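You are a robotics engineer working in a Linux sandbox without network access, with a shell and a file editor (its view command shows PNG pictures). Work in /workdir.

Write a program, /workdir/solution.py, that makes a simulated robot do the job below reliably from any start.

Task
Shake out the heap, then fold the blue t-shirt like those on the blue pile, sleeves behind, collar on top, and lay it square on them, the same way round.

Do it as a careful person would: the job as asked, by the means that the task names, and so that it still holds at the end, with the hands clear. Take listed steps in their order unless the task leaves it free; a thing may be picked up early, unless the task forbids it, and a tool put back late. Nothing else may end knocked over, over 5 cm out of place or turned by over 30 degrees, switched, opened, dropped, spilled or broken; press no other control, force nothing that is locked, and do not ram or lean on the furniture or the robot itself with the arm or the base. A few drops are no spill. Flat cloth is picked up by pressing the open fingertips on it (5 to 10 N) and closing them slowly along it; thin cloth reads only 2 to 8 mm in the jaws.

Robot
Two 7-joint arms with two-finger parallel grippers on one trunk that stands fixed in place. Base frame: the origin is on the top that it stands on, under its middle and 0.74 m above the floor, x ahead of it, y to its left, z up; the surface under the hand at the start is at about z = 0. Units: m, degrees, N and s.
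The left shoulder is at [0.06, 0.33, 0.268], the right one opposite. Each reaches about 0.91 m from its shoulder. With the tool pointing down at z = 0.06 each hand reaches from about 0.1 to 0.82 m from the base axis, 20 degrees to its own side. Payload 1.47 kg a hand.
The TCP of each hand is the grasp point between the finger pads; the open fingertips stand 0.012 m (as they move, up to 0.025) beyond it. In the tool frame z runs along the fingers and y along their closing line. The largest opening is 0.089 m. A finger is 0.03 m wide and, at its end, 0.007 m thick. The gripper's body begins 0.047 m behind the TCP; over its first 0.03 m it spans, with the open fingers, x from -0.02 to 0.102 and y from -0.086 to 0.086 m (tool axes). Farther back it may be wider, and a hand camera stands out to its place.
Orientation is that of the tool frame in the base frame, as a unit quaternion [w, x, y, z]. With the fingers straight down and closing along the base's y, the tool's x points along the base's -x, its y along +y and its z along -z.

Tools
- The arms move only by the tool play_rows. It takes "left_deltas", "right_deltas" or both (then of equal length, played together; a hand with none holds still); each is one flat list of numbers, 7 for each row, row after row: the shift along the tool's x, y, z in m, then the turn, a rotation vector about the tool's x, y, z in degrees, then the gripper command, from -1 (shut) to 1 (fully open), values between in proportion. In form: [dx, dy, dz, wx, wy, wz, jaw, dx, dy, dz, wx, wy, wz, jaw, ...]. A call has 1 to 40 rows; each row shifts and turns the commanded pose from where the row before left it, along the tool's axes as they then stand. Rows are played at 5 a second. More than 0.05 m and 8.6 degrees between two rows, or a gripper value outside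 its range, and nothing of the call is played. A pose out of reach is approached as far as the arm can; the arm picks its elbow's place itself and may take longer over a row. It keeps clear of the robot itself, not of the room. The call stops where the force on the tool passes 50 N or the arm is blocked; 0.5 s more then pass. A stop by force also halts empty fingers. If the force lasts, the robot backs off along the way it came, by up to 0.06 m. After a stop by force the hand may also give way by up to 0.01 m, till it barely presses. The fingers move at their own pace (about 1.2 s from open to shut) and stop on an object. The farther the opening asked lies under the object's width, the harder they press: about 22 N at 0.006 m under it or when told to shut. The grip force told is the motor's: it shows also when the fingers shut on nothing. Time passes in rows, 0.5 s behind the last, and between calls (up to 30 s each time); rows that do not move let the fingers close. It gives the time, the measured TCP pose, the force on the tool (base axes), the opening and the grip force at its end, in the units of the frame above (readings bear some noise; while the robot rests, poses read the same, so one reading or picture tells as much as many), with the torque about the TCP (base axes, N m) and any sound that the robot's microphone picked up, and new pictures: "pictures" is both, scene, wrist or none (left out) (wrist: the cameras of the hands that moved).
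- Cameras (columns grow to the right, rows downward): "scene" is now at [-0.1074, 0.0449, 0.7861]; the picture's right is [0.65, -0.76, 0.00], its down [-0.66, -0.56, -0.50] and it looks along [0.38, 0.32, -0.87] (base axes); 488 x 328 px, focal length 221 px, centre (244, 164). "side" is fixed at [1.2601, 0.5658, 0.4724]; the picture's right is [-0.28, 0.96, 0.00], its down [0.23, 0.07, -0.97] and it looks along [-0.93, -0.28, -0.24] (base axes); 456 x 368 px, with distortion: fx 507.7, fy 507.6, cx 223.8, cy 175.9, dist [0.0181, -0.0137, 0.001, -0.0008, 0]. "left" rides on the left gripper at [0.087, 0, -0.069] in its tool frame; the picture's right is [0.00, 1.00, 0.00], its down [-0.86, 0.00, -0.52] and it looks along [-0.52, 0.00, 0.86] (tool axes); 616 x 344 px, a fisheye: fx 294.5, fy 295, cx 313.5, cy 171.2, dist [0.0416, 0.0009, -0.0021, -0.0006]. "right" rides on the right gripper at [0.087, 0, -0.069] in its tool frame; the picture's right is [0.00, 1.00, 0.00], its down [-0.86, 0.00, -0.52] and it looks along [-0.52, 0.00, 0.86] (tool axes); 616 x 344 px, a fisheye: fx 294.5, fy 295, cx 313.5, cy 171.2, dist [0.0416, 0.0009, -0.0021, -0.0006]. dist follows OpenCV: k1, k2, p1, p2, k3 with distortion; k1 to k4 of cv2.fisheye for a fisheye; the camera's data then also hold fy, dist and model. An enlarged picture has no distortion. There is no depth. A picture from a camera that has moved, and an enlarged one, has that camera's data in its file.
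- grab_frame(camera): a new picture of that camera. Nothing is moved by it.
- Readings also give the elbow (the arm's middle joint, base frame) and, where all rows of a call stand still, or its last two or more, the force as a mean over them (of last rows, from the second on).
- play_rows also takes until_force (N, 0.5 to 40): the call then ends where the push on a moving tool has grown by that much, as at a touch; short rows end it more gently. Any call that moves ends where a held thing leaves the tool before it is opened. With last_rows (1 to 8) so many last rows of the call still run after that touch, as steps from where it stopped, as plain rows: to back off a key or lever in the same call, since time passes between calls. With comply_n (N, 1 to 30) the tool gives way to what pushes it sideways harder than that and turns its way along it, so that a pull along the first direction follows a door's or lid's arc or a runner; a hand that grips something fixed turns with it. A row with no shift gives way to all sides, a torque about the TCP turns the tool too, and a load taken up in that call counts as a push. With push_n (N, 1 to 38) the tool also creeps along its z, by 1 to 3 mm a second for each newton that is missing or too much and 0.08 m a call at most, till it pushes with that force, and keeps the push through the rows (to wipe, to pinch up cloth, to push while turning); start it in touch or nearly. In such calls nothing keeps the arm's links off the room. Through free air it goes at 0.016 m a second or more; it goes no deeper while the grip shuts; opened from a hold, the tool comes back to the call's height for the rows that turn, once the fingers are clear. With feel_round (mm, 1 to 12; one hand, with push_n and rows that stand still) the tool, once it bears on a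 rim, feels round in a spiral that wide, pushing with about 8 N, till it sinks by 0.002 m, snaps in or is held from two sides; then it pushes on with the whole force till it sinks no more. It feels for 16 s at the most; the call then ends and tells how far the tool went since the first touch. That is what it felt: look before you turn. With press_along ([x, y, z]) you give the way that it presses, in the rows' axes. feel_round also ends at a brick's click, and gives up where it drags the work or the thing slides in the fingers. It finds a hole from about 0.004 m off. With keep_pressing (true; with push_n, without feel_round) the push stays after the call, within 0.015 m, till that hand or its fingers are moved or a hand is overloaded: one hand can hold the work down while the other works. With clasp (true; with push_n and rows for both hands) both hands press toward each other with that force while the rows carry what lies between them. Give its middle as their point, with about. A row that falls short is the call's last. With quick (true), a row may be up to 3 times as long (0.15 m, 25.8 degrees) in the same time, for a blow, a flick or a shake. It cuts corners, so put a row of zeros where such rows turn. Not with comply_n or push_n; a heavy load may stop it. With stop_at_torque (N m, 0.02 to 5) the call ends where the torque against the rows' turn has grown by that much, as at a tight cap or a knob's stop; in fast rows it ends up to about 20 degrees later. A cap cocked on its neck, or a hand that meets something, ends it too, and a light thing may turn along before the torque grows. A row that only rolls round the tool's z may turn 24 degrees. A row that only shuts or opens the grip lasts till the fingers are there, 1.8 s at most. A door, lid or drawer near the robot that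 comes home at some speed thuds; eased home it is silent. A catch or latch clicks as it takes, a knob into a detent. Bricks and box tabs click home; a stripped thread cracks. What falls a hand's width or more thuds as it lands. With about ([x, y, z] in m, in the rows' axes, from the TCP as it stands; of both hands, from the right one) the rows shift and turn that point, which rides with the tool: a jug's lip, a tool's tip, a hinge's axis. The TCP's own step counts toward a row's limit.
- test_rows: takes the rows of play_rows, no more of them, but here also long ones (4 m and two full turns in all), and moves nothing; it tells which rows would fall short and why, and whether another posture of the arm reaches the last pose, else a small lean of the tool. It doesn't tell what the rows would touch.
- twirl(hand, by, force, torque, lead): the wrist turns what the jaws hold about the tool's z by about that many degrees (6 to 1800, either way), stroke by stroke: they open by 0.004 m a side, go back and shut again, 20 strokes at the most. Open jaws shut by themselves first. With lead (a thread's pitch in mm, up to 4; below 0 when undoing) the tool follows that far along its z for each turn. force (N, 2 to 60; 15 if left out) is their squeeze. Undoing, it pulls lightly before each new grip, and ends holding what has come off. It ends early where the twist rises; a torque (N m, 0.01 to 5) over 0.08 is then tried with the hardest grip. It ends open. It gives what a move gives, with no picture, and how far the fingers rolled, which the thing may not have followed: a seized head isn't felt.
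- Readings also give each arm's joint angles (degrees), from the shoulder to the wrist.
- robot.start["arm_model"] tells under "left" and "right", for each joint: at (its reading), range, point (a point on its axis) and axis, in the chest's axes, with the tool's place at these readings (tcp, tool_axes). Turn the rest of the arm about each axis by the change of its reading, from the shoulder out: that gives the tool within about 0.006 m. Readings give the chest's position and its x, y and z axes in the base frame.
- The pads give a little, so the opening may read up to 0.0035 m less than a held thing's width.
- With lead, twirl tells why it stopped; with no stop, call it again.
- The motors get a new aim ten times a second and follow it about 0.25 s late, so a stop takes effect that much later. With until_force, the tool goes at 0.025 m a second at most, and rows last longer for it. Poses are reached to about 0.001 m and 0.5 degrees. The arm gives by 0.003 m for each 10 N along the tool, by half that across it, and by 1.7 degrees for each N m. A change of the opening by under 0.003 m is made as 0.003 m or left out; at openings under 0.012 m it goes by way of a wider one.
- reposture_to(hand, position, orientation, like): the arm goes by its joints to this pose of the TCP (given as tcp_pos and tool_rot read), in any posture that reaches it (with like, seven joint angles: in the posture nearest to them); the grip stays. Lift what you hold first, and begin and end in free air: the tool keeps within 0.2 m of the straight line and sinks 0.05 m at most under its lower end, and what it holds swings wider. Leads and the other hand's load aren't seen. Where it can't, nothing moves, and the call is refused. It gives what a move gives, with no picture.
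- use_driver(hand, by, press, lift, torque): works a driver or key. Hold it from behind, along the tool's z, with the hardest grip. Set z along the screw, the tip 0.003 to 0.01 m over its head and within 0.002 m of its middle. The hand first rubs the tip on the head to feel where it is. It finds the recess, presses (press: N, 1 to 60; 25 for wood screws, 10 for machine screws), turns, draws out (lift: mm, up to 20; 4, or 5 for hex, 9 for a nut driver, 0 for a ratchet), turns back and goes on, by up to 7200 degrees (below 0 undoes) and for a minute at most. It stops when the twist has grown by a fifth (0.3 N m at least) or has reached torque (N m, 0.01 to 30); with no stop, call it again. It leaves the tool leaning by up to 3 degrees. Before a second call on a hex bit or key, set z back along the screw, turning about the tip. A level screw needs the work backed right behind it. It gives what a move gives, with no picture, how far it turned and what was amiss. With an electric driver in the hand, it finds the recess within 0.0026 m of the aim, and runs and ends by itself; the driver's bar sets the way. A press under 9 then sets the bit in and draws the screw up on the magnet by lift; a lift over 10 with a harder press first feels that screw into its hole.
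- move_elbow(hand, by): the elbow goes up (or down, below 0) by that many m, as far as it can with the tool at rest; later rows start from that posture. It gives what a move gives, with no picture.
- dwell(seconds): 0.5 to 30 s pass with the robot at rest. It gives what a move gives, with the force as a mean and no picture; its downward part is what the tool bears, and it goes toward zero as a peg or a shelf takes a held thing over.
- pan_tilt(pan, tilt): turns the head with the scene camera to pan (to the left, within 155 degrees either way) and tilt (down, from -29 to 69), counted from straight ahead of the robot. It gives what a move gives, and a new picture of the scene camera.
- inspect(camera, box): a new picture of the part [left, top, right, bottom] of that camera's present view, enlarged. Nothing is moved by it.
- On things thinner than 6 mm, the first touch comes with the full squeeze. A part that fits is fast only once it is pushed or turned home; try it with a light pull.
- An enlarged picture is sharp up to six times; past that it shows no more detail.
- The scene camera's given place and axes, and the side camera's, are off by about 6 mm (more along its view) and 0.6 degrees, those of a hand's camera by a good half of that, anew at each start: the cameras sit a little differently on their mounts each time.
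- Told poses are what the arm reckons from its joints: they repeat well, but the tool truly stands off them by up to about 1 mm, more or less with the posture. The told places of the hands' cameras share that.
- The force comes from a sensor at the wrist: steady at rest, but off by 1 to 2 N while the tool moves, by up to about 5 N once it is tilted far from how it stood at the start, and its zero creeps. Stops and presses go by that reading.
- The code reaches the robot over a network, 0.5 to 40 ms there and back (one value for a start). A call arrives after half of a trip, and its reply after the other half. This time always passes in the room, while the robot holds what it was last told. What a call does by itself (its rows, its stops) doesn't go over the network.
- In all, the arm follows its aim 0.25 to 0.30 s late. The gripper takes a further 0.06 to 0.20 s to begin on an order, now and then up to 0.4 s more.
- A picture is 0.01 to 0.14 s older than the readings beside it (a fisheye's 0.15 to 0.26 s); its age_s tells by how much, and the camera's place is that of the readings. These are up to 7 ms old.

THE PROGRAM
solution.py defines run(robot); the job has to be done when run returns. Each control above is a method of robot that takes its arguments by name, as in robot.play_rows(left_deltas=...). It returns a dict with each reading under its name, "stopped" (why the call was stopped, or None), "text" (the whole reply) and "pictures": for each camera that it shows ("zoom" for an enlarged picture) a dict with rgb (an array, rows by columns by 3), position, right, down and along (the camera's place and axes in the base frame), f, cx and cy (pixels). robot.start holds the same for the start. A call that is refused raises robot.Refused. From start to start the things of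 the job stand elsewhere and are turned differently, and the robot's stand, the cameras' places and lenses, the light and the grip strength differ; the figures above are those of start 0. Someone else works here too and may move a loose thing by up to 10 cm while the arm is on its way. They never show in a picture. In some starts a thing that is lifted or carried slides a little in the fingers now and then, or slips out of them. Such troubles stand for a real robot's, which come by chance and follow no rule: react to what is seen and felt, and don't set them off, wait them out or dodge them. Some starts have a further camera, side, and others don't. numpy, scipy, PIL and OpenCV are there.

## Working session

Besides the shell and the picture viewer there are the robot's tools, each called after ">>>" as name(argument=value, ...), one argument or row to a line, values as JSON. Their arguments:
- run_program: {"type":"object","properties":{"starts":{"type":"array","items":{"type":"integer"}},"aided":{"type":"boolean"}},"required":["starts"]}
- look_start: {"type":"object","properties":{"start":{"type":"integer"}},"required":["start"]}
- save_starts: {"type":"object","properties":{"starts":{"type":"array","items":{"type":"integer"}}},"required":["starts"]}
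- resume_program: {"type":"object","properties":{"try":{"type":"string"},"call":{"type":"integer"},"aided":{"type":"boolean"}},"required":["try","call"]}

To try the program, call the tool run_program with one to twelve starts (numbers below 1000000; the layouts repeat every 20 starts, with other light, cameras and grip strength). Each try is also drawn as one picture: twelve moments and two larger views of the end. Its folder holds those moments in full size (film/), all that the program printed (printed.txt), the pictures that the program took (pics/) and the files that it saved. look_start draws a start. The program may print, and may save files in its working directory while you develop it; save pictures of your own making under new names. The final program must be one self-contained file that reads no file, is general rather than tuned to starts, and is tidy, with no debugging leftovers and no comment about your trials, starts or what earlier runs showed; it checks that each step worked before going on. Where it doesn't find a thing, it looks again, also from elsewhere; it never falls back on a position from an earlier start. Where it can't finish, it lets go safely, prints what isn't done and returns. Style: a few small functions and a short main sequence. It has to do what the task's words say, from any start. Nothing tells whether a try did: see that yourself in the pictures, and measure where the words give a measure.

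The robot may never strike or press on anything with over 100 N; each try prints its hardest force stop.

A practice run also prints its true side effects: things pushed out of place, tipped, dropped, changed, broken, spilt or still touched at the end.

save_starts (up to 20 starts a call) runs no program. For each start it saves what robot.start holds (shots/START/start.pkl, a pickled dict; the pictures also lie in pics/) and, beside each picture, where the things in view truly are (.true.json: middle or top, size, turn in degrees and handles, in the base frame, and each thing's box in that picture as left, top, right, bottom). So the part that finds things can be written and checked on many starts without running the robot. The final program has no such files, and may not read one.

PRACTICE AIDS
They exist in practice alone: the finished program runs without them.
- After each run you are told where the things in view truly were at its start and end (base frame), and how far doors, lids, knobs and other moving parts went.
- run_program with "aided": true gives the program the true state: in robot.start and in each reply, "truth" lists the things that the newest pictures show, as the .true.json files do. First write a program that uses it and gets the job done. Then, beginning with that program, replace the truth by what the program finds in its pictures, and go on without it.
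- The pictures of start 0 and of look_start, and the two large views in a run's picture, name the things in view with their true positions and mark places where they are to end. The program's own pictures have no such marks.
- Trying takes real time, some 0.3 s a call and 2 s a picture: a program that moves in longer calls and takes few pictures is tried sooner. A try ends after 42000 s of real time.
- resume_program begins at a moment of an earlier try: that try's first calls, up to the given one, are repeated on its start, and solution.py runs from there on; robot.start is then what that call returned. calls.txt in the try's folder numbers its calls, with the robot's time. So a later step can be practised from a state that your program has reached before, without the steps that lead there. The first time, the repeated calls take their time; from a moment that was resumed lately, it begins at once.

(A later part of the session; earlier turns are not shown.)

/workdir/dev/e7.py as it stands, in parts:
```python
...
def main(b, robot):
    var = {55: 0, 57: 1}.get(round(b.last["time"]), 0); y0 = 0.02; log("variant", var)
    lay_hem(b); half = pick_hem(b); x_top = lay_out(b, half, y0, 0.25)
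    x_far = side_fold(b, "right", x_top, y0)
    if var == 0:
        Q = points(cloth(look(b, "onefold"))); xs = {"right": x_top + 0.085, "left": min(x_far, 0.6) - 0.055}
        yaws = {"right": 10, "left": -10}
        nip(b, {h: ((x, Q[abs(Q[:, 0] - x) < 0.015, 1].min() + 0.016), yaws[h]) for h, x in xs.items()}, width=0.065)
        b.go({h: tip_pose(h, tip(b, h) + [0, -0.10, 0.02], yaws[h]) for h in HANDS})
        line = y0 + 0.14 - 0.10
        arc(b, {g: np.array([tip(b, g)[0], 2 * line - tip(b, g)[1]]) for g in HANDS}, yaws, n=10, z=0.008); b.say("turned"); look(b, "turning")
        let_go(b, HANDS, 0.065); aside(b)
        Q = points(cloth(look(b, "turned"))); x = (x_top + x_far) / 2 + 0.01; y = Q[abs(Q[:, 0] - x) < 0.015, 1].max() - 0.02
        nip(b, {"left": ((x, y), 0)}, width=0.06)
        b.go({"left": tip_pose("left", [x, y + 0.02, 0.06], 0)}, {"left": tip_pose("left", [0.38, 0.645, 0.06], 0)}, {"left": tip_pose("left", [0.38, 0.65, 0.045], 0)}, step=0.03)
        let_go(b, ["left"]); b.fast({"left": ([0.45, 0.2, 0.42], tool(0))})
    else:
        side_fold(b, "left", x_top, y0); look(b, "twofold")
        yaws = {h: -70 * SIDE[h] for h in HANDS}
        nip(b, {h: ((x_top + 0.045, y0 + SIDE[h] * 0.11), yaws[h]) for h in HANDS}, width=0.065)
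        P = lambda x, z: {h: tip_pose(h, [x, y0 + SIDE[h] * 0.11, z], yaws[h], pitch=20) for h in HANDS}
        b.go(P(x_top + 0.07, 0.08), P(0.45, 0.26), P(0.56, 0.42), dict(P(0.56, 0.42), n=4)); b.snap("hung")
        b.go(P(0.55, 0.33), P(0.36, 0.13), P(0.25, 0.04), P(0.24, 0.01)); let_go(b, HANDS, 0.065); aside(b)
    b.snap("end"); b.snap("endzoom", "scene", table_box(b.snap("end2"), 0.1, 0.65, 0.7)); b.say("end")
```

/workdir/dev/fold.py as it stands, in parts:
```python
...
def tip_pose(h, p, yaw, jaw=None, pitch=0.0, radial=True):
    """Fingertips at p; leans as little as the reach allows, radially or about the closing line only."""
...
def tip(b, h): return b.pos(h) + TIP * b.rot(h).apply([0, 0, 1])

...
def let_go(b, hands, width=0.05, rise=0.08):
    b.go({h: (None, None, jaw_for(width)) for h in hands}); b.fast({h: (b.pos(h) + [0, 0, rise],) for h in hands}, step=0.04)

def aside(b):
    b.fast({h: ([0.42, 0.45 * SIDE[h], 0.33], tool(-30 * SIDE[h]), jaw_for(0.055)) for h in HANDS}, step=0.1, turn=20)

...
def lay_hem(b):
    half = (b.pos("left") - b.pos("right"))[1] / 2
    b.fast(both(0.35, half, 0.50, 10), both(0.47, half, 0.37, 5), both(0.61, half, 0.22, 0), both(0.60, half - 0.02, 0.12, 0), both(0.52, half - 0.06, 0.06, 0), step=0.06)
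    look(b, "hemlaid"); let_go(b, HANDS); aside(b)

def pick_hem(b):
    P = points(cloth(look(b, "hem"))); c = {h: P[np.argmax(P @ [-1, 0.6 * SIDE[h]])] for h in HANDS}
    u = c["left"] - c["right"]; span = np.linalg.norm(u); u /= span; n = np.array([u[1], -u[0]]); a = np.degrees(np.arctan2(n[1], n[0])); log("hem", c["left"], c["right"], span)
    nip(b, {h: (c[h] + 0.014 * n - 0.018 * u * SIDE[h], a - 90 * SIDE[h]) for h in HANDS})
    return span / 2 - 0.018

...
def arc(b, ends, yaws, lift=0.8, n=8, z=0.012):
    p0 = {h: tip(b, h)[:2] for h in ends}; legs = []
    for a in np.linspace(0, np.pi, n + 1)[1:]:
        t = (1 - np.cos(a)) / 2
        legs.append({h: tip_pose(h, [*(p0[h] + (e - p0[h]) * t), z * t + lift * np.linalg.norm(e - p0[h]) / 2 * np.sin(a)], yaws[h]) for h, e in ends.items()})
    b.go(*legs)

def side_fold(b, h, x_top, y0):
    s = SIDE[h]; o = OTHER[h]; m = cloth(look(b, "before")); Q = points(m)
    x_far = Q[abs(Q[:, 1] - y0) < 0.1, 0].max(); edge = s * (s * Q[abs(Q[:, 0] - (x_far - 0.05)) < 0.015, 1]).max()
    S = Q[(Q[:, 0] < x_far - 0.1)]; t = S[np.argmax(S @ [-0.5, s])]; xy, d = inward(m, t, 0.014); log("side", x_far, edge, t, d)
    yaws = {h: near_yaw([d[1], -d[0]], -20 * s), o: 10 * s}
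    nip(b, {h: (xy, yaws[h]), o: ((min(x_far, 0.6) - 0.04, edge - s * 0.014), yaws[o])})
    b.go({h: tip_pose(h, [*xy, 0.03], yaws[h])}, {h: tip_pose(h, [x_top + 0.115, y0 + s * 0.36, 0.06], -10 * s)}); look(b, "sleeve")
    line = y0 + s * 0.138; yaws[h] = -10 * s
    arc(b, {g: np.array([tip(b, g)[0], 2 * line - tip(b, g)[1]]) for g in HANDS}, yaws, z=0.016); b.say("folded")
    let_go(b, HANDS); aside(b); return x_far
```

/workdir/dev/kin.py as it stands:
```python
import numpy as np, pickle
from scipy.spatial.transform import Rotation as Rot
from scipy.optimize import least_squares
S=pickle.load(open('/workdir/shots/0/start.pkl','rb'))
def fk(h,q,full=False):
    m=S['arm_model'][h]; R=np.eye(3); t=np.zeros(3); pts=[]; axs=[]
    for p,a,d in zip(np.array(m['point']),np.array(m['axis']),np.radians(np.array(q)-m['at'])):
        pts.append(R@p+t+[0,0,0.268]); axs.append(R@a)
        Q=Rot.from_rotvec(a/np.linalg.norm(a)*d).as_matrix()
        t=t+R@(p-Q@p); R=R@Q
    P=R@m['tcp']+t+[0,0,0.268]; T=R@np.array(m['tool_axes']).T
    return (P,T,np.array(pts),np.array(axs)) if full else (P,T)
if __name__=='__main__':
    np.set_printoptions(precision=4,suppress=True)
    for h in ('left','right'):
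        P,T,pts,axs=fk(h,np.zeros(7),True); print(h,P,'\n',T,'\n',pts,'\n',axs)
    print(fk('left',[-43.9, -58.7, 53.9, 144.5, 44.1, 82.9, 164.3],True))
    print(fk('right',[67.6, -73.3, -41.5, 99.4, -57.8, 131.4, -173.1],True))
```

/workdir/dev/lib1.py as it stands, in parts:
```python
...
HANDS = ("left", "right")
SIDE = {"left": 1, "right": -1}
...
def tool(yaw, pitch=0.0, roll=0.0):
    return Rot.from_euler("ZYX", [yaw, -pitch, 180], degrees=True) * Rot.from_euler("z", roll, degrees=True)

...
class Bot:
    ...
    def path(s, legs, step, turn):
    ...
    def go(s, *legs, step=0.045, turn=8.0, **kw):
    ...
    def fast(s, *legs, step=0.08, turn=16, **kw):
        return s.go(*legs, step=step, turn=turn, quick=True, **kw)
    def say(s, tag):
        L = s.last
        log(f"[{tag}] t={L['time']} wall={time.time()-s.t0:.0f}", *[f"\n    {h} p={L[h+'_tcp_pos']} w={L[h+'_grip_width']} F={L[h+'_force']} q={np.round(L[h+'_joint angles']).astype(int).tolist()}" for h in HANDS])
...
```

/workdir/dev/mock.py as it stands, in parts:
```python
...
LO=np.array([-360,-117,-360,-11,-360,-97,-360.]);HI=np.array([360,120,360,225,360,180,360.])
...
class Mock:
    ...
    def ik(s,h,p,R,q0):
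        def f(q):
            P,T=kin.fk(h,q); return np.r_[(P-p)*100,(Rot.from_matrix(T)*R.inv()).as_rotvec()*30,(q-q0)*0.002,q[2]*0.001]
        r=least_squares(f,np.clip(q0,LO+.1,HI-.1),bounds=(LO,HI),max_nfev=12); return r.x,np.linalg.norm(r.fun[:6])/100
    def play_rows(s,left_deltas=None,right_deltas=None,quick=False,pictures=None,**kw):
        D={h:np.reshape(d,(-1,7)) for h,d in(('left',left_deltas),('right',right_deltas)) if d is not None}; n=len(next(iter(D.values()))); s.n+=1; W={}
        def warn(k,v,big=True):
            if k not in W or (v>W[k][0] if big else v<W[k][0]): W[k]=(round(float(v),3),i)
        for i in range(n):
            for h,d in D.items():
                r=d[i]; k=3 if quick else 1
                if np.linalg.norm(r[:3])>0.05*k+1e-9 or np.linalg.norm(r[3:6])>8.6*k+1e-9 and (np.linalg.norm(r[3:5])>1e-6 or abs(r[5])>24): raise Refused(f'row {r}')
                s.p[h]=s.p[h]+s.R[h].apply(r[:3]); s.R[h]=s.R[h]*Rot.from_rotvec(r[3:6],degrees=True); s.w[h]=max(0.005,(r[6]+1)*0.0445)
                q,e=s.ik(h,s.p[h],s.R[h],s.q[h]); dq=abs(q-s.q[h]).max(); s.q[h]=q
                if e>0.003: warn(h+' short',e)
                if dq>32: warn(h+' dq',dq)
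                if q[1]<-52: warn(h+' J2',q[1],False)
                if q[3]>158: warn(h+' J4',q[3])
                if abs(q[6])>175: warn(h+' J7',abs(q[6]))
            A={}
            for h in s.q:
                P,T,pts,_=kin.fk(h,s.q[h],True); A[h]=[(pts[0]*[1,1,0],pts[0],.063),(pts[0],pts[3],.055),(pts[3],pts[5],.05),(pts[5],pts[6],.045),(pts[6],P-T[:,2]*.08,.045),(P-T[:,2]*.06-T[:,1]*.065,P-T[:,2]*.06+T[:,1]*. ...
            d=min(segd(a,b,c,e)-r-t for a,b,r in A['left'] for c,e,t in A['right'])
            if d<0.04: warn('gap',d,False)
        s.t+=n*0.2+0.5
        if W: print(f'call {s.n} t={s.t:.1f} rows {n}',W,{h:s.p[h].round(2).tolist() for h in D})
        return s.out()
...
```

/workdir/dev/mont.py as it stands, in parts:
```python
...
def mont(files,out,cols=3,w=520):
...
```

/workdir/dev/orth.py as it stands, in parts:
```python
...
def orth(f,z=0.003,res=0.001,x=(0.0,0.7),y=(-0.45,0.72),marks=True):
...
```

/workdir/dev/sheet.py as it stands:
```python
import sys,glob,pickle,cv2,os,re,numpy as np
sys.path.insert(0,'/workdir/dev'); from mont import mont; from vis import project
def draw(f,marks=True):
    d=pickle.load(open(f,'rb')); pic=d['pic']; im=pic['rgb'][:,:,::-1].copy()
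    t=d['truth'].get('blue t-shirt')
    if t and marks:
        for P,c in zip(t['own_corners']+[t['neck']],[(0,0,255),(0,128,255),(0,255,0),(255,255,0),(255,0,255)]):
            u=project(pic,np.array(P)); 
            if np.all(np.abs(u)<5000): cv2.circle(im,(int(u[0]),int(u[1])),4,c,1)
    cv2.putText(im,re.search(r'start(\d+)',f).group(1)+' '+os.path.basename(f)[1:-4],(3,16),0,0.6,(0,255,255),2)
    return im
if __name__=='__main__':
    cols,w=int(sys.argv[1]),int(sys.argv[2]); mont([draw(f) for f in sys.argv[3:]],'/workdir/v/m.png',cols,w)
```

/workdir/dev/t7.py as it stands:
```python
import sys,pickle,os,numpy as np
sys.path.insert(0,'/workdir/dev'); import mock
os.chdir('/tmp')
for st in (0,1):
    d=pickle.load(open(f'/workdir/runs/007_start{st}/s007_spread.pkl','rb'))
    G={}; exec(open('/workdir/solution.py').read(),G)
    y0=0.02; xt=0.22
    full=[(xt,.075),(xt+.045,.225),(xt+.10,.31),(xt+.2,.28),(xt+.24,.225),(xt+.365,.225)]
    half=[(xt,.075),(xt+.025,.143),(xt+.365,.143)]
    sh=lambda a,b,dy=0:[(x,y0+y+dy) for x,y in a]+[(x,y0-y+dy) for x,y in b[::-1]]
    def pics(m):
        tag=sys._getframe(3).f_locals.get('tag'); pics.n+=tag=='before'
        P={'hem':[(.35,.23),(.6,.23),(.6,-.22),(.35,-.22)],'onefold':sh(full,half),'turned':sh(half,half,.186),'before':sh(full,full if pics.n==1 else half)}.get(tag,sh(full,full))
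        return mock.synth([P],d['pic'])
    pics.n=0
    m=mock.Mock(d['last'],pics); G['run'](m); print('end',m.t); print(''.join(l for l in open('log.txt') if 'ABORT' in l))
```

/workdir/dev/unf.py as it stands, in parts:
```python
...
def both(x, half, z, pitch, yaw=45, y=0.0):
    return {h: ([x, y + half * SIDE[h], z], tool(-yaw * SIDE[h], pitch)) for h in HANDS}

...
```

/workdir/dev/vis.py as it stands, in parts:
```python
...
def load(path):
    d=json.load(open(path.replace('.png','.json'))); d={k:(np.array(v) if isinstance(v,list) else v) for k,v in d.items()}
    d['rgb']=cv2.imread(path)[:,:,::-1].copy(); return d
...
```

```bash
cd /workdir; python -c "
import pickle;S=pickle.load(open('shots/0/start.pkl','rb'));print(S['arm_model']['left']['range'])"
python - <<'E'
import re
s=open('/workdir/dev/mock.py').read()
s=s.replace("(q-q0)*0.002,q[2]*0.001]","(q-q0)*0.0005,q[2]*0.002]").replace("r=least_squares(f,np.clip(q0,LO+.1,HI-.1),bounds=(LO,HI),max_nfev=12)","r=least_squares(f,q0,method='lm',max_nfev=300)").replace("q[3]>158","q[3]>172")
open('/workdir/dev/mock.py','w').write(s)
E
time python dev/t7.py; grep -h -A2 "pinched" runs/007_start*/log.txt | grep "0.02[0-9]*\]" | sort -k2 | head -12
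```

```text
[[-175.0, 175.0], [-116.0, 118.0], [-175.0, 175.0], [-3.0, 181.0], [-175.0, 175.0], [-95.0, 178.0], [-175.0, 175.0]]
call 1 t=58.4 rows 15 {'left dq': (37.508, 0)} {'left': [0.52, 0.24, 0.06], 'right': [0.52, -0.24, 0.06]}
call 17 t=90.8 rows 15 {'gap': (-0.009, 10)} {'left': [0.54, -0.04, 0.04], 'right': [0.33, 0.1, 0.04]}
call 18 t=91.5 rows 1 {'gap': (0.021, 0)} {'left': [0.54, -0.04, 0.04], 'right': [0.33, 0.1, 0.04]}
call 19 t=92.4 rows 2 {'gap': (0.005, 1)} {'left': [0.54, -0.04, 0.12], 'right': [0.33, 0.1, 0.12]}
call 20 t=94.1 rows 6 {'gap': (0.02, 0)} {'left': [0.42, 0.45, 0.33], 'right': [0.42, -0.45, 0.33]}
call 24 t=103.5 rows 20 {'gap': (0.023, 15)} {'left': [0.53, 0.33, 0.03], 'right': [0.3, 0.33, 0.03]}
call 26 t=105.1 rows 2 {'gap': (0.028, 1)} {'left': [0.53, 0.33, 0.11], 'right': [0.3, 0.33, 0.11]}
end 117.40000000000005

call 1 t=60.2 rows 15 {'left dq': (32.842, 0)} {'left': [0.52, 0.24, 0.06], 'right': [0.52, -0.24, 0.06]}
call 17 t=92.8 rows 15 {'gap': (-0.01, 10)} {'left': [0.54, -0.04, 0.04], 'right': [0.33, 0.1, 0.04]}
call 18 t=93.5 rows 1 {'gap': (0.019, 0)} {'left': [0.54, -0.04, 0.04], 'right': [0.33, 0.1, 0.04]}
call 19 t=94.4 rows 2 {'gap': (0.003, 1)} {'left': [0.54, -0.04, 0.12], 'right': [0.33, 0.1, 0.12]}
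call 20 t=96.1 rows 6 {'gap': (0.017, 0)} {'left': [0.42, 0.45, 0.33], 'right': [0.42, -0.45, 0.33]}
call 24 t=105.3 rows 15 {'gap': (-0.01, 10)} {'left': [0.33, -0.06, 0.04], 'right': [0.54, 0.09, 0.04]}
call 25 t=106.0 rows 1 {'gap': (0.021, 0)} {'left': [0.33, -0.06, 0.04], 'right': [0.54, 0.09, 0.04]}
call 26 t=106.9 rows 2 {'gap': (0.008, 1)} {'left': [0.33, -0.06, 0.12], 'right': [0.54, 0.09, 0.12]}
call 27 t=108.6 rows 6 {'gap': (0.017, 0)} {'left': [0.42, 0.45, 0.33], 'right': [0.42, -0.45, 0.33]}
call 28 t=111.1 rows 10 {'gap': (0.007, 9)} {'left': [0.26, 0.13, 0.03], 'right': [0.26, -0.09, 0.03]}
call 29 t=112.0 rows 2 {'gap': (0.007, 1)} {'left': [0.26, 0.13, 0.02], 'right': [0.26, -0.09, 0.02]}
call 30 t=116.1 rows 18 {'gap': (0.029, 0), 'left J4': (174.681, 2)} {'left': [0.56, 0.14, 0.44], 'right': [0.56, -0.1, 0.44]}
call 31 t=119.6 rows 15 {'left J4': (182.31, 14), 'right J4': (175.838, 13), 'left dq': (33.348, 14), 'right dq': (53.439, 14)} {'left': [0.24, 0.14, 0.03], 'right': [0.24, -0.1, 0.03]}
call 32 t=120.3 rows 1 {'left J4': (181.919, 0)} {'left': [0.24, 0.14, 0.03], 'right': [0.24, -0.1, 0.03]}
call 33 t=121.2 rows 2 {'left dq': (35.776, 0), 'left J4': (183.981, 0), 'right dq': (56.849, 0), 'right J4': (177.513, 0)} {'left': [0.24, 0.14, 0.11], 'right': [0.24, -0.1, 0.11]}
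call 34 t=122.7 rows 5 {'left J2': (-56.465, 0), 'left J4': (174.71, 0), 'right J4': (172.967, 0)} {'left': [0.42, 0.45, 0.33], 'right': [0.42, -0.45, 0.33]}
end 122.70000000000006

    left p=[0.2741, 0.2714, 0.0246] w=0.0048 F=[0.0, -0.3, 0.6] q=[6, -21, 15, 178, 14, 22, -60] 
    left p=[0.2763, 0.2284, 0.0261] w=0.0076 F=[-0.3, -0.6, 4.6] q=[9, -18, 22, 175, 19, 22, -59] 
    right p=[0.2812, 0.0847, 0.0291] w=0.0068 F=[1.0, -1.7, 8.5] q=[17, 28, 44, 127, -34, 37, 26]
    right p=[0.2818, 0.0743, 0.0268] w=0.006 F=[0.5, 0.4, 3.5] q=[17, 26, 43, 129, -32, 36, 21]
    right p=[0.2852, 0.1247, 0.0274] w=0.0055 F=[-1.0, -1.0, 5.7] q=[31, 30, 34, 119, -27, 38, -63]
    right p=[0.2855, -0.0016, 0.0267] w=0.0036 F=[0.8, 0.1, 3.9] q=[13, 13, 40, 144, -19, 27, -22]
    right p=[0.2861, 0.1323, 0.0271] w=0.0049 F=[0.1, -0.1, 3.9] q=[23, 35, 43, 116, -36, 42, -61]
    right p=[0.2869, 0.0652, 0.0266] w=0.0064 F=[-0.8, 0.0, 4.5] q=[16, 25, 43, 131, -31, 34, 20]
    right p=[0.288, 0.0002, 0.0278] w=0.0064 F=[0.7, -0.2, 8.2] q=[16, 13, 37, 143, -17, 27, -25]
    left p=[0.2899, -0.0317, 0.0284] w=0.0055 F=[1.8, -0.4, 6.4] q=[21, 17, 35, 137, -21, 30, -18] 
    right p=[0.2903, 0.0867, 0.0296] w=0.0069 F=[1.8, -0.8, 9.6] q=[18, 28, 42, 126, -32, 36, 16]
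    right p=[0.2906, 0.0806, 0.0284] w=0.0072 F=[1.1, -0.4, 7.5] q=[18, 27, 42, 128, -31, 36, 13]
real	0m10.310s
user	0m10.063s
sys	0m0.196s
```

```bash
cd /workdir; python - <<'E'
s=open('dev/fold.py').read()
old=s[s.index('    arc(b, {g: np.array([tip(b, g)[0], 2 * line'):]
new='''    p = {g: tip(b, g) for g in HANDS}; r = {g: abs(p[g][1] - line) for g in HANDS}
    def at(g, u):
        u = np.clip(u, -r[g], r[g]); z = 0.5 * (r[g] - abs(u)) + 0.4 * np.sqrt(r[g] ** 2 - u ** 2)
        return tip_pose(g, [p[g][0], line - s * u, z + np.interp(u, [-r[g], r[g]], [p[g][2], 0.016])], yaws[g])
    b.go({h: at(h, -0.15)}, *[{g: at(g, u) for g in HANDS} for u in np.linspace(-1, 1, 7) * r[o]]); b.say("folded")
    let_go(b, [o]); b.fast({o: ([0.5, -0.3 * s, 0.25], tool(30 * s))})
    b.go(*[{h: at(h, u)} for u in np.linspace(r[o], r[h], 5)[1:]])
    let_go(b, [h]); aside(b); return x_far
'''
s=s.replace(old,new); open('dev/fold.py','w').write(s)
s=open('dev/e7.py').read()
s=s.replace("P(0.25, 0.04), P(0.24, 0.01))","P(0.27, 0.04), P(0.26, 0.01))").replace("yaws = {h: -70 * SIDE[h] for h in HANDS}","yaws = {h: -60 * SIDE[h] for h in HANDS}").replace("pitch=20) for","pitch=50 * z) for").replace("-70 * SIDE","-60 * SIDE")
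open('dev/e7.py','w').write(s)
E
cat dev/lib1.py dev/unf.py dev/fold.py dev/e7.py > solution.py; python dev/t7.py
```

```text
call 1 t=58.4 rows 15 {'left dq': (37.508, 0)} {'left': [0.52, 0.24, 0.06], 'right': [0.52, -0.24, 0.06]}
call 17 t=90.2 rows 12 {'gap': (-0.004, 11)} {'left': [0.54, -0.04, 0.04], 'right': [0.33, -0.04, 0.21]}
call 18 t=90.9 rows 1 {'gap': (-0.004, 0)} {'left': [0.54, -0.04, 0.04]}
call 19 t=91.8 rows 2 {'gap': (0.009, 0)} {'left': [0.54, -0.04, 0.12]}
call 28 t=108.1 rows 20 {'gap': (0.023, 15)} {'left': [0.53, 0.33, 0.03], 'right': [0.3, 0.33, 0.03]}
call 30 t=109.7 rows 2 {'gap': (0.028, 1)} {'left': [0.53, 0.33, 0.11], 'right': [0.3, 0.33, 0.11]}
end 122.00000000000006

call 1 t=60.2 rows 15 {'left dq': (32.842, 0)} {'left': [0.52, 0.24, 0.06], 'right': [0.52, -0.24, 0.06]}
call 17 t=92.2 rows 12 {'gap': (-0.007, 11)} {'left': [0.54, -0.04, 0.04], 'right': [0.33, -0.04, 0.21]}
call 18 t=92.9 rows 1 {'gap': (-0.007, 0)} {'left': [0.54, -0.04, 0.04]}
call 19 t=93.8 rows 2 {'gap': (0.006, 0)} {'left': [0.54, -0.04, 0.12]}
call 28 t=109.3 rows 12 {'gap': (-0.004, 11)} {'left': [0.33, 0.09, 0.21], 'right': [0.54, 0.09, 0.04]}
call 29 t=110.0 rows 1 {'gap': (-0.004, 0)} {'right': [0.54, 0.09, 0.04]}
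call 30 t=110.9 rows 2 {'gap': (0.009, 0)} {'right': [0.54, 0.09, 0.12]}
call 36 t=120.5 rows 10 {'gap': (0.02, 5)} {'left': [0.26, 0.13, 0.03], 'right': [0.26, -0.09, 0.03]}
call 37 t=121.4 rows 2 {'gap': (0.02, 0)} {'left': [0.26, 0.13, 0.02], 'right': [0.26, -0.09, 0.02]}
call 38 t=125.3 rows 17 {'gap': (0.026, 0)} {'left': [0.56, 0.14, 0.44], 'right': [0.56, -0.1, 0.44]}
call 39 t=128.4 rows 13 {'gap': (0.022, 12)} {'left': [0.26, 0.13, 0.03], 'right': [0.26, -0.09, 0.03]}
call 40 t=129.1 rows 1 {'gap': (0.022, 0)} {'left': [0.26, 0.13, 0.03], 'right': [0.26, -0.09, 0.03]}
call 41 t=130.0 rows 2 {'gap': (0.022, 1)} {'left': [0.26, 0.13, 0.11], 'right': [0.26, -0.09, 0.11]}
end 131.50000000000009
```

```bash
cd /workdir; python - <<'E'
s=open('dev/fold.py').read()
s=s.replace("b.go({h: at(h, -0.15)}, *[{g: at(g, u) for g in HANDS} for u in np.linspace(-1, 1, 7) * r[o]])","b.go({h: at(h, -0.17)}, *[{o: at(o, u * r[o]), h: at(h, -0.10 + 0.06 * u)} for u in np.linspace(-1, 1, 7)])").replace("np.linspace(r[o], r[h], 5)[1:]","np.linspace(-0.04, r[h], 7)[1:]")
open('dev/fold.py','w').write(s)
E
cat dev/lib1.py dev/unf.py dev/fold.py dev/e7.py > solution.py; python dev/t7.py
```

```text
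call 1 t=58.4 rows 15 {'left dq': (37.508, 0)} {'left': [0.52, 0.24, 0.06], 'right': [0.52, -0.24, 0.06]}
call 28 t=108.7 rows 20 {'gap': (0.023, 15)} {'left': [0.53, 0.33, 0.03], 'right': [0.3, 0.33, 0.03]}
call 30 t=110.3 rows 2 {'gap': (0.028, 1)} {'left': [0.53, 0.33, 0.11], 'right': [0.3, 0.33, 0.11]}
end 122.60000000000005

call 1 t=60.2 rows 15 {'left dq': (32.842, 0)} {'left': [0.52, 0.24, 0.06], 'right': [0.52, -0.24, 0.06]}
call 36 t=121.7 rows 10 {'gap': (0.02, 5)} {'left': [0.26, 0.13, 0.03], 'right': [0.26, -0.09, 0.03]}
call 37 t=122.6 rows 2 {'gap': (0.02, 0)} {'left': [0.26, 0.13, 0.02], 'right': [0.26, -0.09, 0.02]}
call 38 t=126.5 rows 17 {'gap': (0.026, 0)} {'left': [0.56, 0.14, 0.44], 'right': [0.56, -0.1, 0.44]}
call 39 t=129.6 rows 13 {'gap': (0.022, 12)} {'left': [0.26, 0.13, 0.03], 'right': [0.26, -0.09, 0.03]}
call 40 t=130.3 rows 1 {'gap': (0.022, 0)} {'left': [0.26, 0.13, 0.03], 'right': [0.26, -0.09, 0.03]}
call 41 t=131.2 rows 2 {'gap': (0.022, 1)} {'left': [0.26, 0.13, 0.11], 'right': [0.26, -0.09, 0.11]}
end 132.70000000000007
```

>>> resume_program(
  try="007_start0",
  call=26,
  aided=true,
)

```text
start 0: the program crashed; ended at 62 s after 7 calls; force stops 0; side effects: staff tee on the floor; picture: runs/008_start0/film.png
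truly, at the start (base frame, m): blue t-shirt middle [0.341, 0.198, 0.044], its own corners (two of the hem, then the upper outer ends) [[0.248, 0.19, 0.004], [0.352, 0.216, 0.002], [0.261, 0.073, 0.012], [0.273, 0.257, 0.001]], the middle of its top edge [0.451, 0.166, 0.005], 12% lying open; folded blue t-shirt middle [0.369, 0.521, 0.029], turned 89.0 degrees; folded blue t-shirt middle [0.364, 0.53, 0.009], turned 87.0 degrees
truly, at the end (base frame, m): blue t-shirt middle [0.617, 0.054, -0.726], its own corners (two of the hem, then the upper outer ends) [[0.82, 0.245, -0.738], [0.773, -0.146, -0.738], [0.493, -0.226, -0.739], [0.582, 0.342, -0.739]], the middle of its top edge [0.492, 0.005, -0.738], 40% lying open; folded blue t-shirt middle [0.369, 0.521, 0.029], turned 89.0 degrees; green shorts middle [0.395, -0.564, 0.04], its own corners (two of the hem, then the upper outer ends) [[0.338, -0.381, 0.031], [0.323, -0.398, 0.042], [0.243, -0.512, 0.033], [0.243, -0.501, 0.043]], the middle of its top edge [0.235, -0.692, 0.049], 33% lying open; folded green shorts middle [0.373, -0.549, 0.024], turned 91.0 degrees; folded blue t-shirt middle [0.364, 0.53, 0.009], turned 87.0 degrees; folded green shorts middle [0.391, -0.534, 0.008], turned 89.0 degrees
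Traceback (most recent call last):
  File "solution.py", line 319, in run
    try: main(b, robot)
         ~~~~^^^^^^^^^^
  File "solution.py", line 324, in main
    lay_hem(b); half = pick_hem(b); x_top = lay_out(b, half, y0, 0.25)
                       ~~~~~~~~^^^
  File "solution.py", line 275, in pick_hem
    P = points(cloth(look(b, "hem"))); c = {h: P[np.argmax(P @ [-1, 0.6 * SIDE[h]])] for h in HANDS}
                                                 ~~~~~~~~~^^^^^^^^^^^^^^^^^^^^^^^^^
ValueError: attempt to get argmax of an empty sequence
```

>>> resume_program(
  try="007_start1",
  call=26,
  aided=true,
)

```text
start 1: the program crashed; ended at 64 s after 7 calls; force stops 0; side effects: staff tee on the floor; picture: runs/009_start1/film.png
truly, at the start (base frame, m): blue t-shirt middle [0.342, 0.198, 0.044], its own corners (two of the hem, then the upper outer ends) [[0.248, 0.19, 0.004], [0.352, 0.216, 0.002], [0.261, 0.073, 0.012], [0.273, 0.257, 0.001]], the middle of its top edge [0.451, 0.166, 0.005], 12% lying open; folded blue t-shirt middle [0.371, 0.526, 0.029], turned 97.0 degrees; folded blue t-shirt middle [0.366, 0.526, 0.009], turned 95.0 degrees
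truly, at the end (base frame, m): blue t-shirt middle [0.609, 0.007, -0.726], its own corners (two of the hem, then the upper outer ends) [[0.76, 0.16, -0.736], [0.758, -0.185, -0.727], [0.573, -0.317, -0.739], [0.484, 0.324, -0.736]], the middle of its top edge [0.47, 0.015, -0.738], 45% lying open; green shorts middle [0.395, -0.564, 0.04], its own corners (two of the hem, then the upper outer ends) [[0.338, -0.381, 0.031], [0.323, -0.398, 0.042], [0.242, -0.512, 0.033], [0.243, -0.501, 0.043]], the middle of its top edge [0.234, -0.692, 0.049], 33% lying open; folded blue t-shirt middle [0.371, 0.526, 0.029], turned 97.0 degrees; folded green shorts middle [0.373, -0.549, 0.024], turned 91.0 degrees; folded blue t-shirt middle [0.366, 0.526, 0.009], turned 95.0 degrees; folded green shorts middle [0.391, -0.535, 0.008], turned 89.0 degrees
Traceback (most recent call last):
  File "solution.py", line 319, in run
    try: main(b, robot)
         ~~~~^^^^^^^^^^
  File "solution.py", line 324, in main
    lay_hem(b); half = pick_hem(b); x_top = lay_out(b, half, y0, 0.25)
                       ~~~~~~~~^^^
  File "solution.py", line 275, in pick_hem
    P = points(cloth(look(b, "hem"))); c = {h: P[np.argmax(P @ [-1, 0.6 * SIDE[h]])] for h in HANDS}
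                                                 ~~~~~~~~~^^^^^^^^^^^^^^^^^^^^^^^^^
ValueError: attempt to get argmax of an empty sequence
```

```bash
cd /workdir; ls -la --time-style=full-iso runs | tail -4
```

```text
drwxr-xr-x  4 agent agent 4096 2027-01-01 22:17:11.814304879 +0000 007_start5
drwxr-xr-x  4 agent agent 4096 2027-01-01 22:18:25.802308416 +0000 007_start7
drwxr-xr-x  4 agent agent 4096 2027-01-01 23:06:48.626447189 +0000 008_start0
drwxr-xr-x  4 agent agent 4096 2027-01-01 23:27:45.234507263 +0000 009_start1
```

```bash
cd /workdir; cat runs/008_start0/log.txt | cut -c1-220; python dev/sheet.py 3 560 runs/008_start0/s00*.pkl runs/009_start1/s00*.pkl; ls runs/008_start0/film
```

```text
   snap 1 first own [[0.433, 0.299, 0.283], [0.449, -0.178, 0.251], [0.413, -0.285, 0.704], [0.429, 0.271, 0.728]] neck [0.408, -0.019, 0.578] open 0.12 top 0.747
variant 0
   snap 2 hemlaid own [[0.373, 0.301, 0.013], [0.422, -0.174, 0.001], [0.512, -0.242, 0.034], [0.553, 0.219, 0.033]] neck [0.607, -0.014, -0.056] open 0.41 top 0.069
   snap 3 hem own [[0.82, 0.245, -0.738], [0.773, -0.146, -0.738], [0.493, -0.226, -0.739], [0.582, 0.342, -0.739]] neck [0.492, 0.005, -0.738] open 0.4 top -0.684
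00_0s.png
01_7s.png
02_18s.png
03_24s.png
04_30s.png
05_36s.png
06_49s.png
07_54s.png
08_55s.png
09_55s.png
10_60s.png
11_62s.png
```

View /workdir/v/m.png

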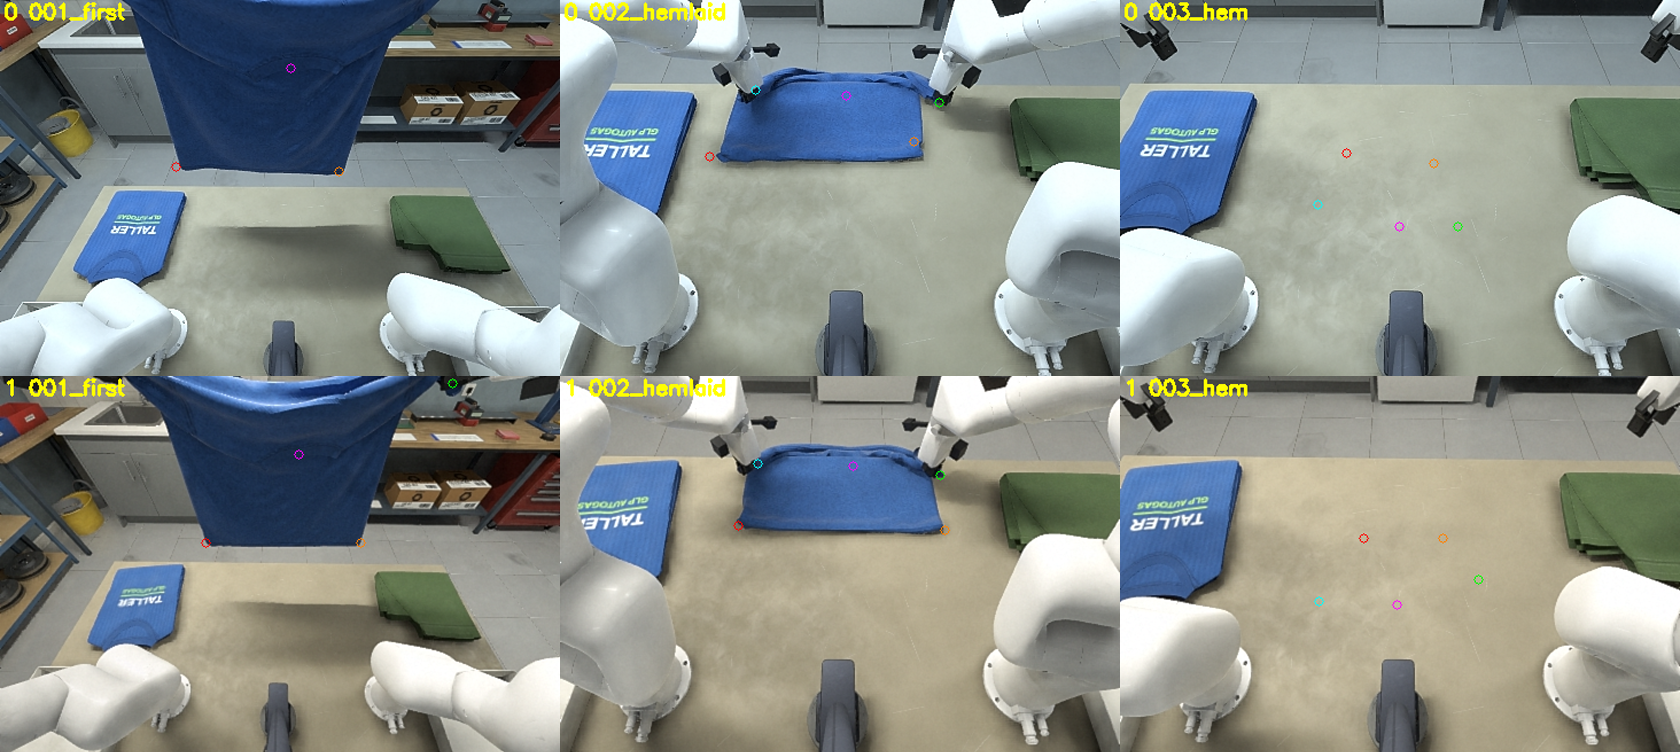

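View /workdir/runs/008_start0/film.png

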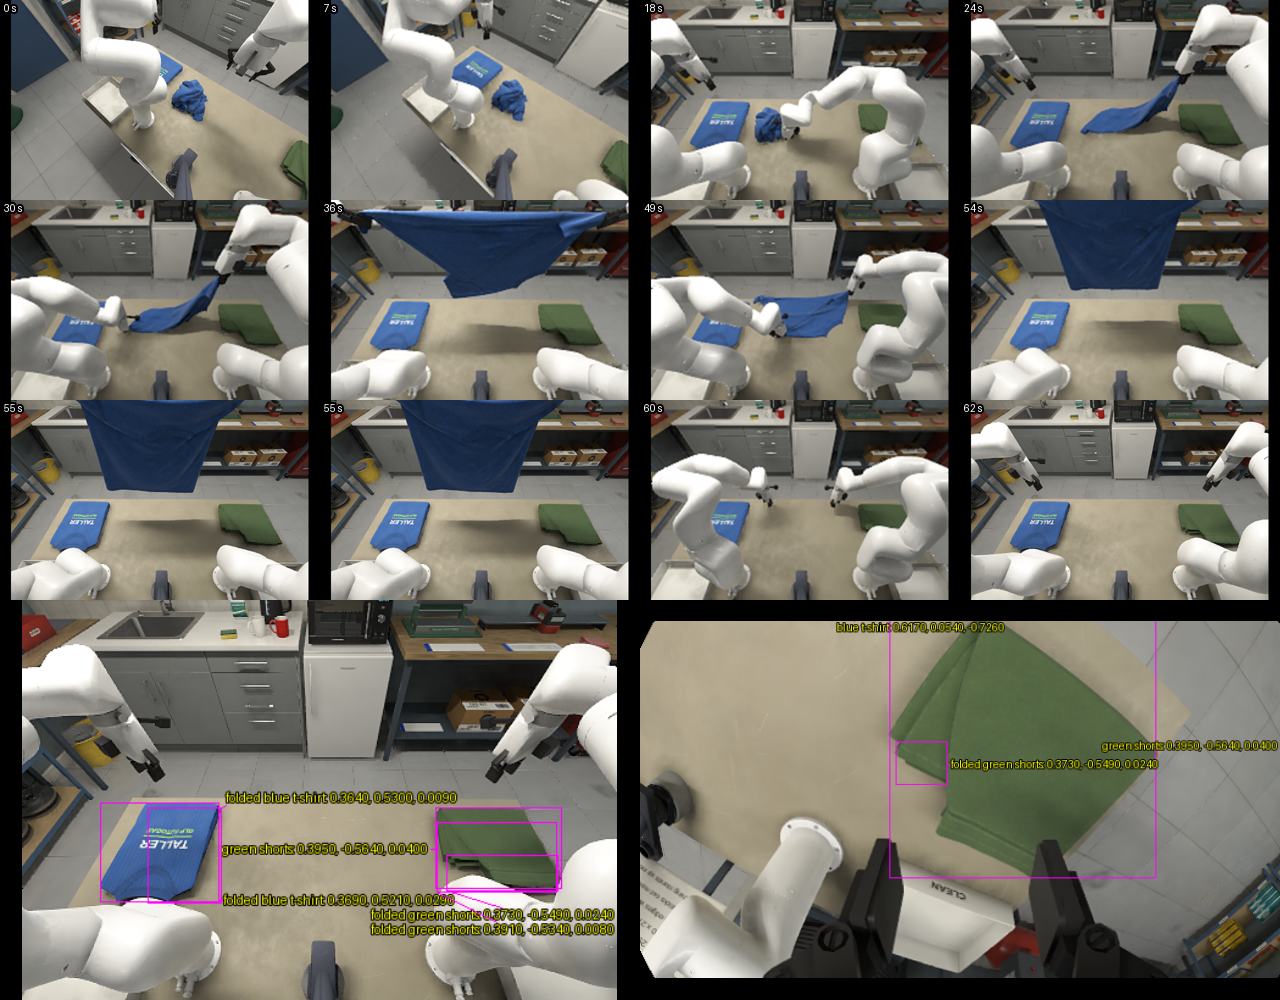

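```bash
cd /workdir
python - <<'E'
s=open('dev/fold.py').read()
s=s.replace("b.fast(both(0.35, half, 0.50, 10), both(0.47, half, 0.37, 5), both(0.61, half, 0.22, 0), both(0.60, half - 0.02, 0.12, 0), both(0.52, half - 0.06, 0.06, 0), step=0.06)",
"b.fast(both(0.57, half, 0.56, 45), both(0.53, half, 0.44, 25), both(0.33, half - 0.02, 0.22, 0), both(0.27, 0.19, 0.07, 0), step=0.05)")
s=s.replace("P @ [-1, 0.6 * SIDE[h]]","P @ [1, 0.6 * SIDE[h]]").replace("c[h] + 0.014 * n","c[h] - 0.014 * n")
open('dev/fold.py','w').write(s)
s=open('dev/t7.py').read()
s=s.replace("[(.35,.23),(.6,.23),(.6,-.22),(.35,-.22)]","[(.2,.23),(.54,.23),(.54,-.22),(.2,-.22)]");open('dev/t7.py','w').write(s)
E
cat dev/lib1.py dev/unf.py dev/fold.py dev/e7.py > solution.py; python dev/t7.py
```

```text
call 1 t=59.0 rows 18 {'left dq': (39.931, 0)} {'left': [0.27, 0.19, 0.07], 'right': [0.27, -0.19, 0.07]}
call 28 t=109.5 rows 20 {'gap': (0.023, 15)} {'left': [0.53, 0.33, 0.03], 'right': [0.3, 0.33, 0.03]}
call 30 t=111.1 rows 2 {'gap': (0.028, 1)} {'left': [0.53, 0.33, 0.11], 'right': [0.3, 0.33, 0.11]}
end 123.40000000000006

call 1 t=60.8 rows 18 {'left dq': (34.797, 0)} {'left': [0.27, 0.19, 0.07], 'right': [0.27, -0.19, 0.07]}
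call 36 t=122.3 rows 10 {'gap': (0.02, 5)} {'left': [0.26, 0.13, 0.03], 'right': [0.26, -0.09, 0.03]}
call 37 t=123.2 rows 2 {'gap': (0.02, 0)} {'left': [0.26, 0.13, 0.02], 'right': [0.26, -0.09, 0.02]}
call 38 t=127.1 rows 17 {'gap': (0.026, 0)} {'left': [0.56, 0.14, 0.44], 'right': [0.56, -0.1, 0.44]}
call 39 t=130.2 rows 13 {'gap': (0.022, 12)} {'left': [0.26, 0.13, 0.03], 'right': [0.26, -0.09, 0.03]}
call 40 t=130.9 rows 1 {'gap': (0.022, 0)} {'left': [0.26, 0.13, 0.03], 'right': [0.26, -0.09, 0.03]}
call 41 t=131.8 rows 2 {'gap': (0.022, 1)} {'left': [0.26, 0.13, 0.11], 'right': [0.26, -0.09, 0.11]}
end 133.30000000000007
```

>>> resume_program(
  try="007_start0",
  call=26,
  aided=true,
)

```text
start 0: the program ran to its end; ended at 100 s after 21 calls; force stops 0; side effects: none; picture: runs/010_start0/film.png
truly, at the start (base frame, m): blue t-shirt middle [0.341, 0.198, 0.044], its own corners (two of the hem, then the upper outer ends) [[0.248, 0.19, 0.004], [0.352, 0.216, 0.002], [0.261, 0.073, 0.012], [0.273, 0.257, 0.001]], the middle of its top edge [0.451, 0.166, 0.005], 12% lying open; folded blue t-shirt middle [0.369, 0.521, 0.029], turned 89.0 degrees; folded blue t-shirt middle [0.364, 0.53, 0.009], turned 87.0 degrees
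truly, at the end (base frame, m): blue t-shirt middle [0.554, 0.014, -0.002], its own corners (two of the hem, then the upper outer ends) [[0.632, 0.272, -0.037], [0.644, -0.197, -0.057], [0.484, -0.272, 0.009], [0.529, 0.244, 0.001]], the middle of its top edge [0.378, -0.013, 0.002], 37% lying open; green shorts middle [0.395, -0.564, 0.04], its own corners (two of the hem, then the upper outer ends) [[0.338, -0.381, 0.031], [0.323, -0.398, 0.042], [0.243, -0.512, 0.033], [0.243, -0.501, 0.043]], the middle of its top edge [0.235, -0.692, 0.049], 33% lying open; folded green shorts middle [0.391, -0.534, 0.008], turned 89.0 degrees; folded green shorts middle [0.373, -0.549, 0.024], turned 91.0 degrees
```

```bash
cd /workdir; cat runs/010_start0/log.txt | cut -c1-220; python dev/sheet.py 3 600 runs/010_start0/s00[2-9]*.pkl
```

```text
   snap 1 first own [[0.434, 0.299, 0.283], [0.449, -0.178, 0.251], [0.413, -0.285, 0.704], [0.429, 0.271, 0.728]] neck [0.408, -0.019, 0.578] open 0.12 top 0.747
variant 0
   snap 2 hemlaid own [[0.604, 0.304, -0.133], [0.601, -0.17, -0.167], [0.264, -0.192, 0.044], [0.305, 0.176, 0.044]] neck [0.33, -0.021, 0.002] open 0.44 top 0.08
   slow: rows 1 took 2.4
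   snap 3 hem own [[0.603, 0.301, -0.134], [0.601, -0.17, -0.167], [0.245, -0.188, 0.021], [0.294, 0.215, 0.038]] neck [0.33, -0.021, 0.002] open 0.46 top 0.065
hem [0.602, 0.276] [0.6, -0.196] 0.472
   slow: rows 2 took 5.8
[nipped] t=74.5 wall=206 
    left p=[0.5895, 0.2579, 0.0271] w=0.0024 F=[0.4, 0.2, 4.3] q=[26, 31, -20, 113, 16, 38, -94] 
    right p=[0.5874, -0.1772, 0.0267] w=0.0052 F=[0.5, 0.2, 3.5] q=[-2, 33, 19, 109, -16, 40, -64]
   short right 0.006 [0.398, -0.222, 0.806] head pan, tilt: [0.1, 49.9]
   snap 4 hemhold own [[0.442, 0.179, 0.675], [0.451, -0.194, 0.656], [0.354, -0.228, 0.439], [0.413, 0.219, 0.415]] neck [0.38, -0.013, 0.335] open 0.13 top 0.826
[hemhold] t=80.3 wall=270 
    left p=[0.3972, 0.262, 0.8055] w=0.0024 F=[-0.5, 1.5, -0.8] q=[81, -14, -90, 52, 70, 108, -76] 
    right p=[0.3993, -0.222, 0.807] w=0.0028 F=[0.8, 0.1, -3.0] q=[-16, 3, -13, 50, 94, 118, -69]
   snap 5 drawn own [[0.828, 0.271, -0.052], [0.808, -0.194, -0.083], [0.468, -0.271, 0.006], [0.49, 0.244, 0.001]] neck [0.356, -0.018, 0.002] open 0.64 top 0.105
top 0.35
   slow: rows 1 took 3.3
   snap 6 before own [[0.632, 0.272, -0.037], [0.644, -0.197, -0.057], [0.484, -0.272, 0.009], [0.529, 0.244, 0.001]] neck [0.378, -0.013, 0.002] open 0.37 top 0.03
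side 0.618 -0.29 [0.502, -0.31] [0.434, 0.901]
   short left 0.103 [0.549, -0.274, 0.035] head pan, tilt: [0.1, 49.9]
   short right 0.084 [0.508, -0.297, 0.032] head pan, tilt: [0.1, 49.9]
   stopped: stopped in row 1 (left hand): the arm was blocked (hand on the other arm); the commanded pose is now the measured one
ABORT stopped in row 1 (left hand): the arm was blocked (hand on the other arm); the commanded pose is now the measured one
[abort] t=99.5 wall=437 
    left p=[0.5573, -0.2097, 0.1152] w=0.054 F=[1.0, 3.7, -1.8] q=[47, 46, 5, 77, -30, 40, 59] 
    right p=[0.5106, -0.3226, 0.1107] w=0.0552 F=[-0.9, -3.5, 0.7] q=[-57, 11, 58, 131, -9, 44, 36]
```

View /workdir/v/m.png

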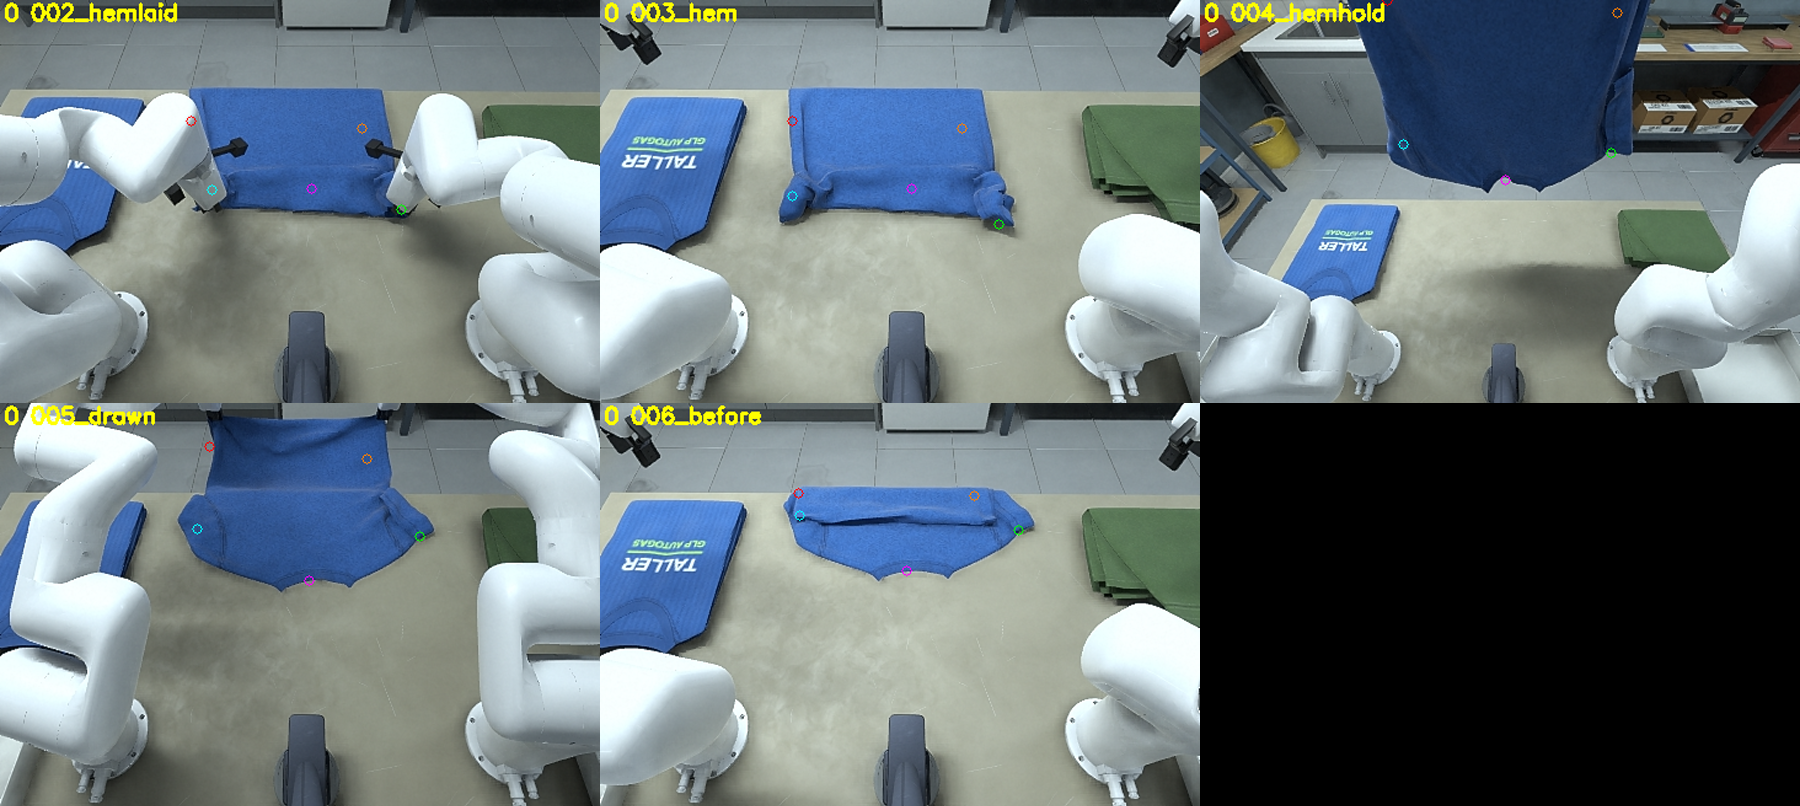

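```bash
cd /workdir; python - <<'E'
import sys; sys.path.insert(0,'dev')
from orth import *
mont([orth('runs/010_start0/s005_drawn.pkl',res=0.0006,x=(0.25,0.7),y=(-0.45,0.45)),orth('runs/010_start0/s006_before.pkl',res=0.0006,x=(0.25,0.7),y=(-0.45,0.45))],'v/m.png',1,1500)
E
```

```text
(no output)
```

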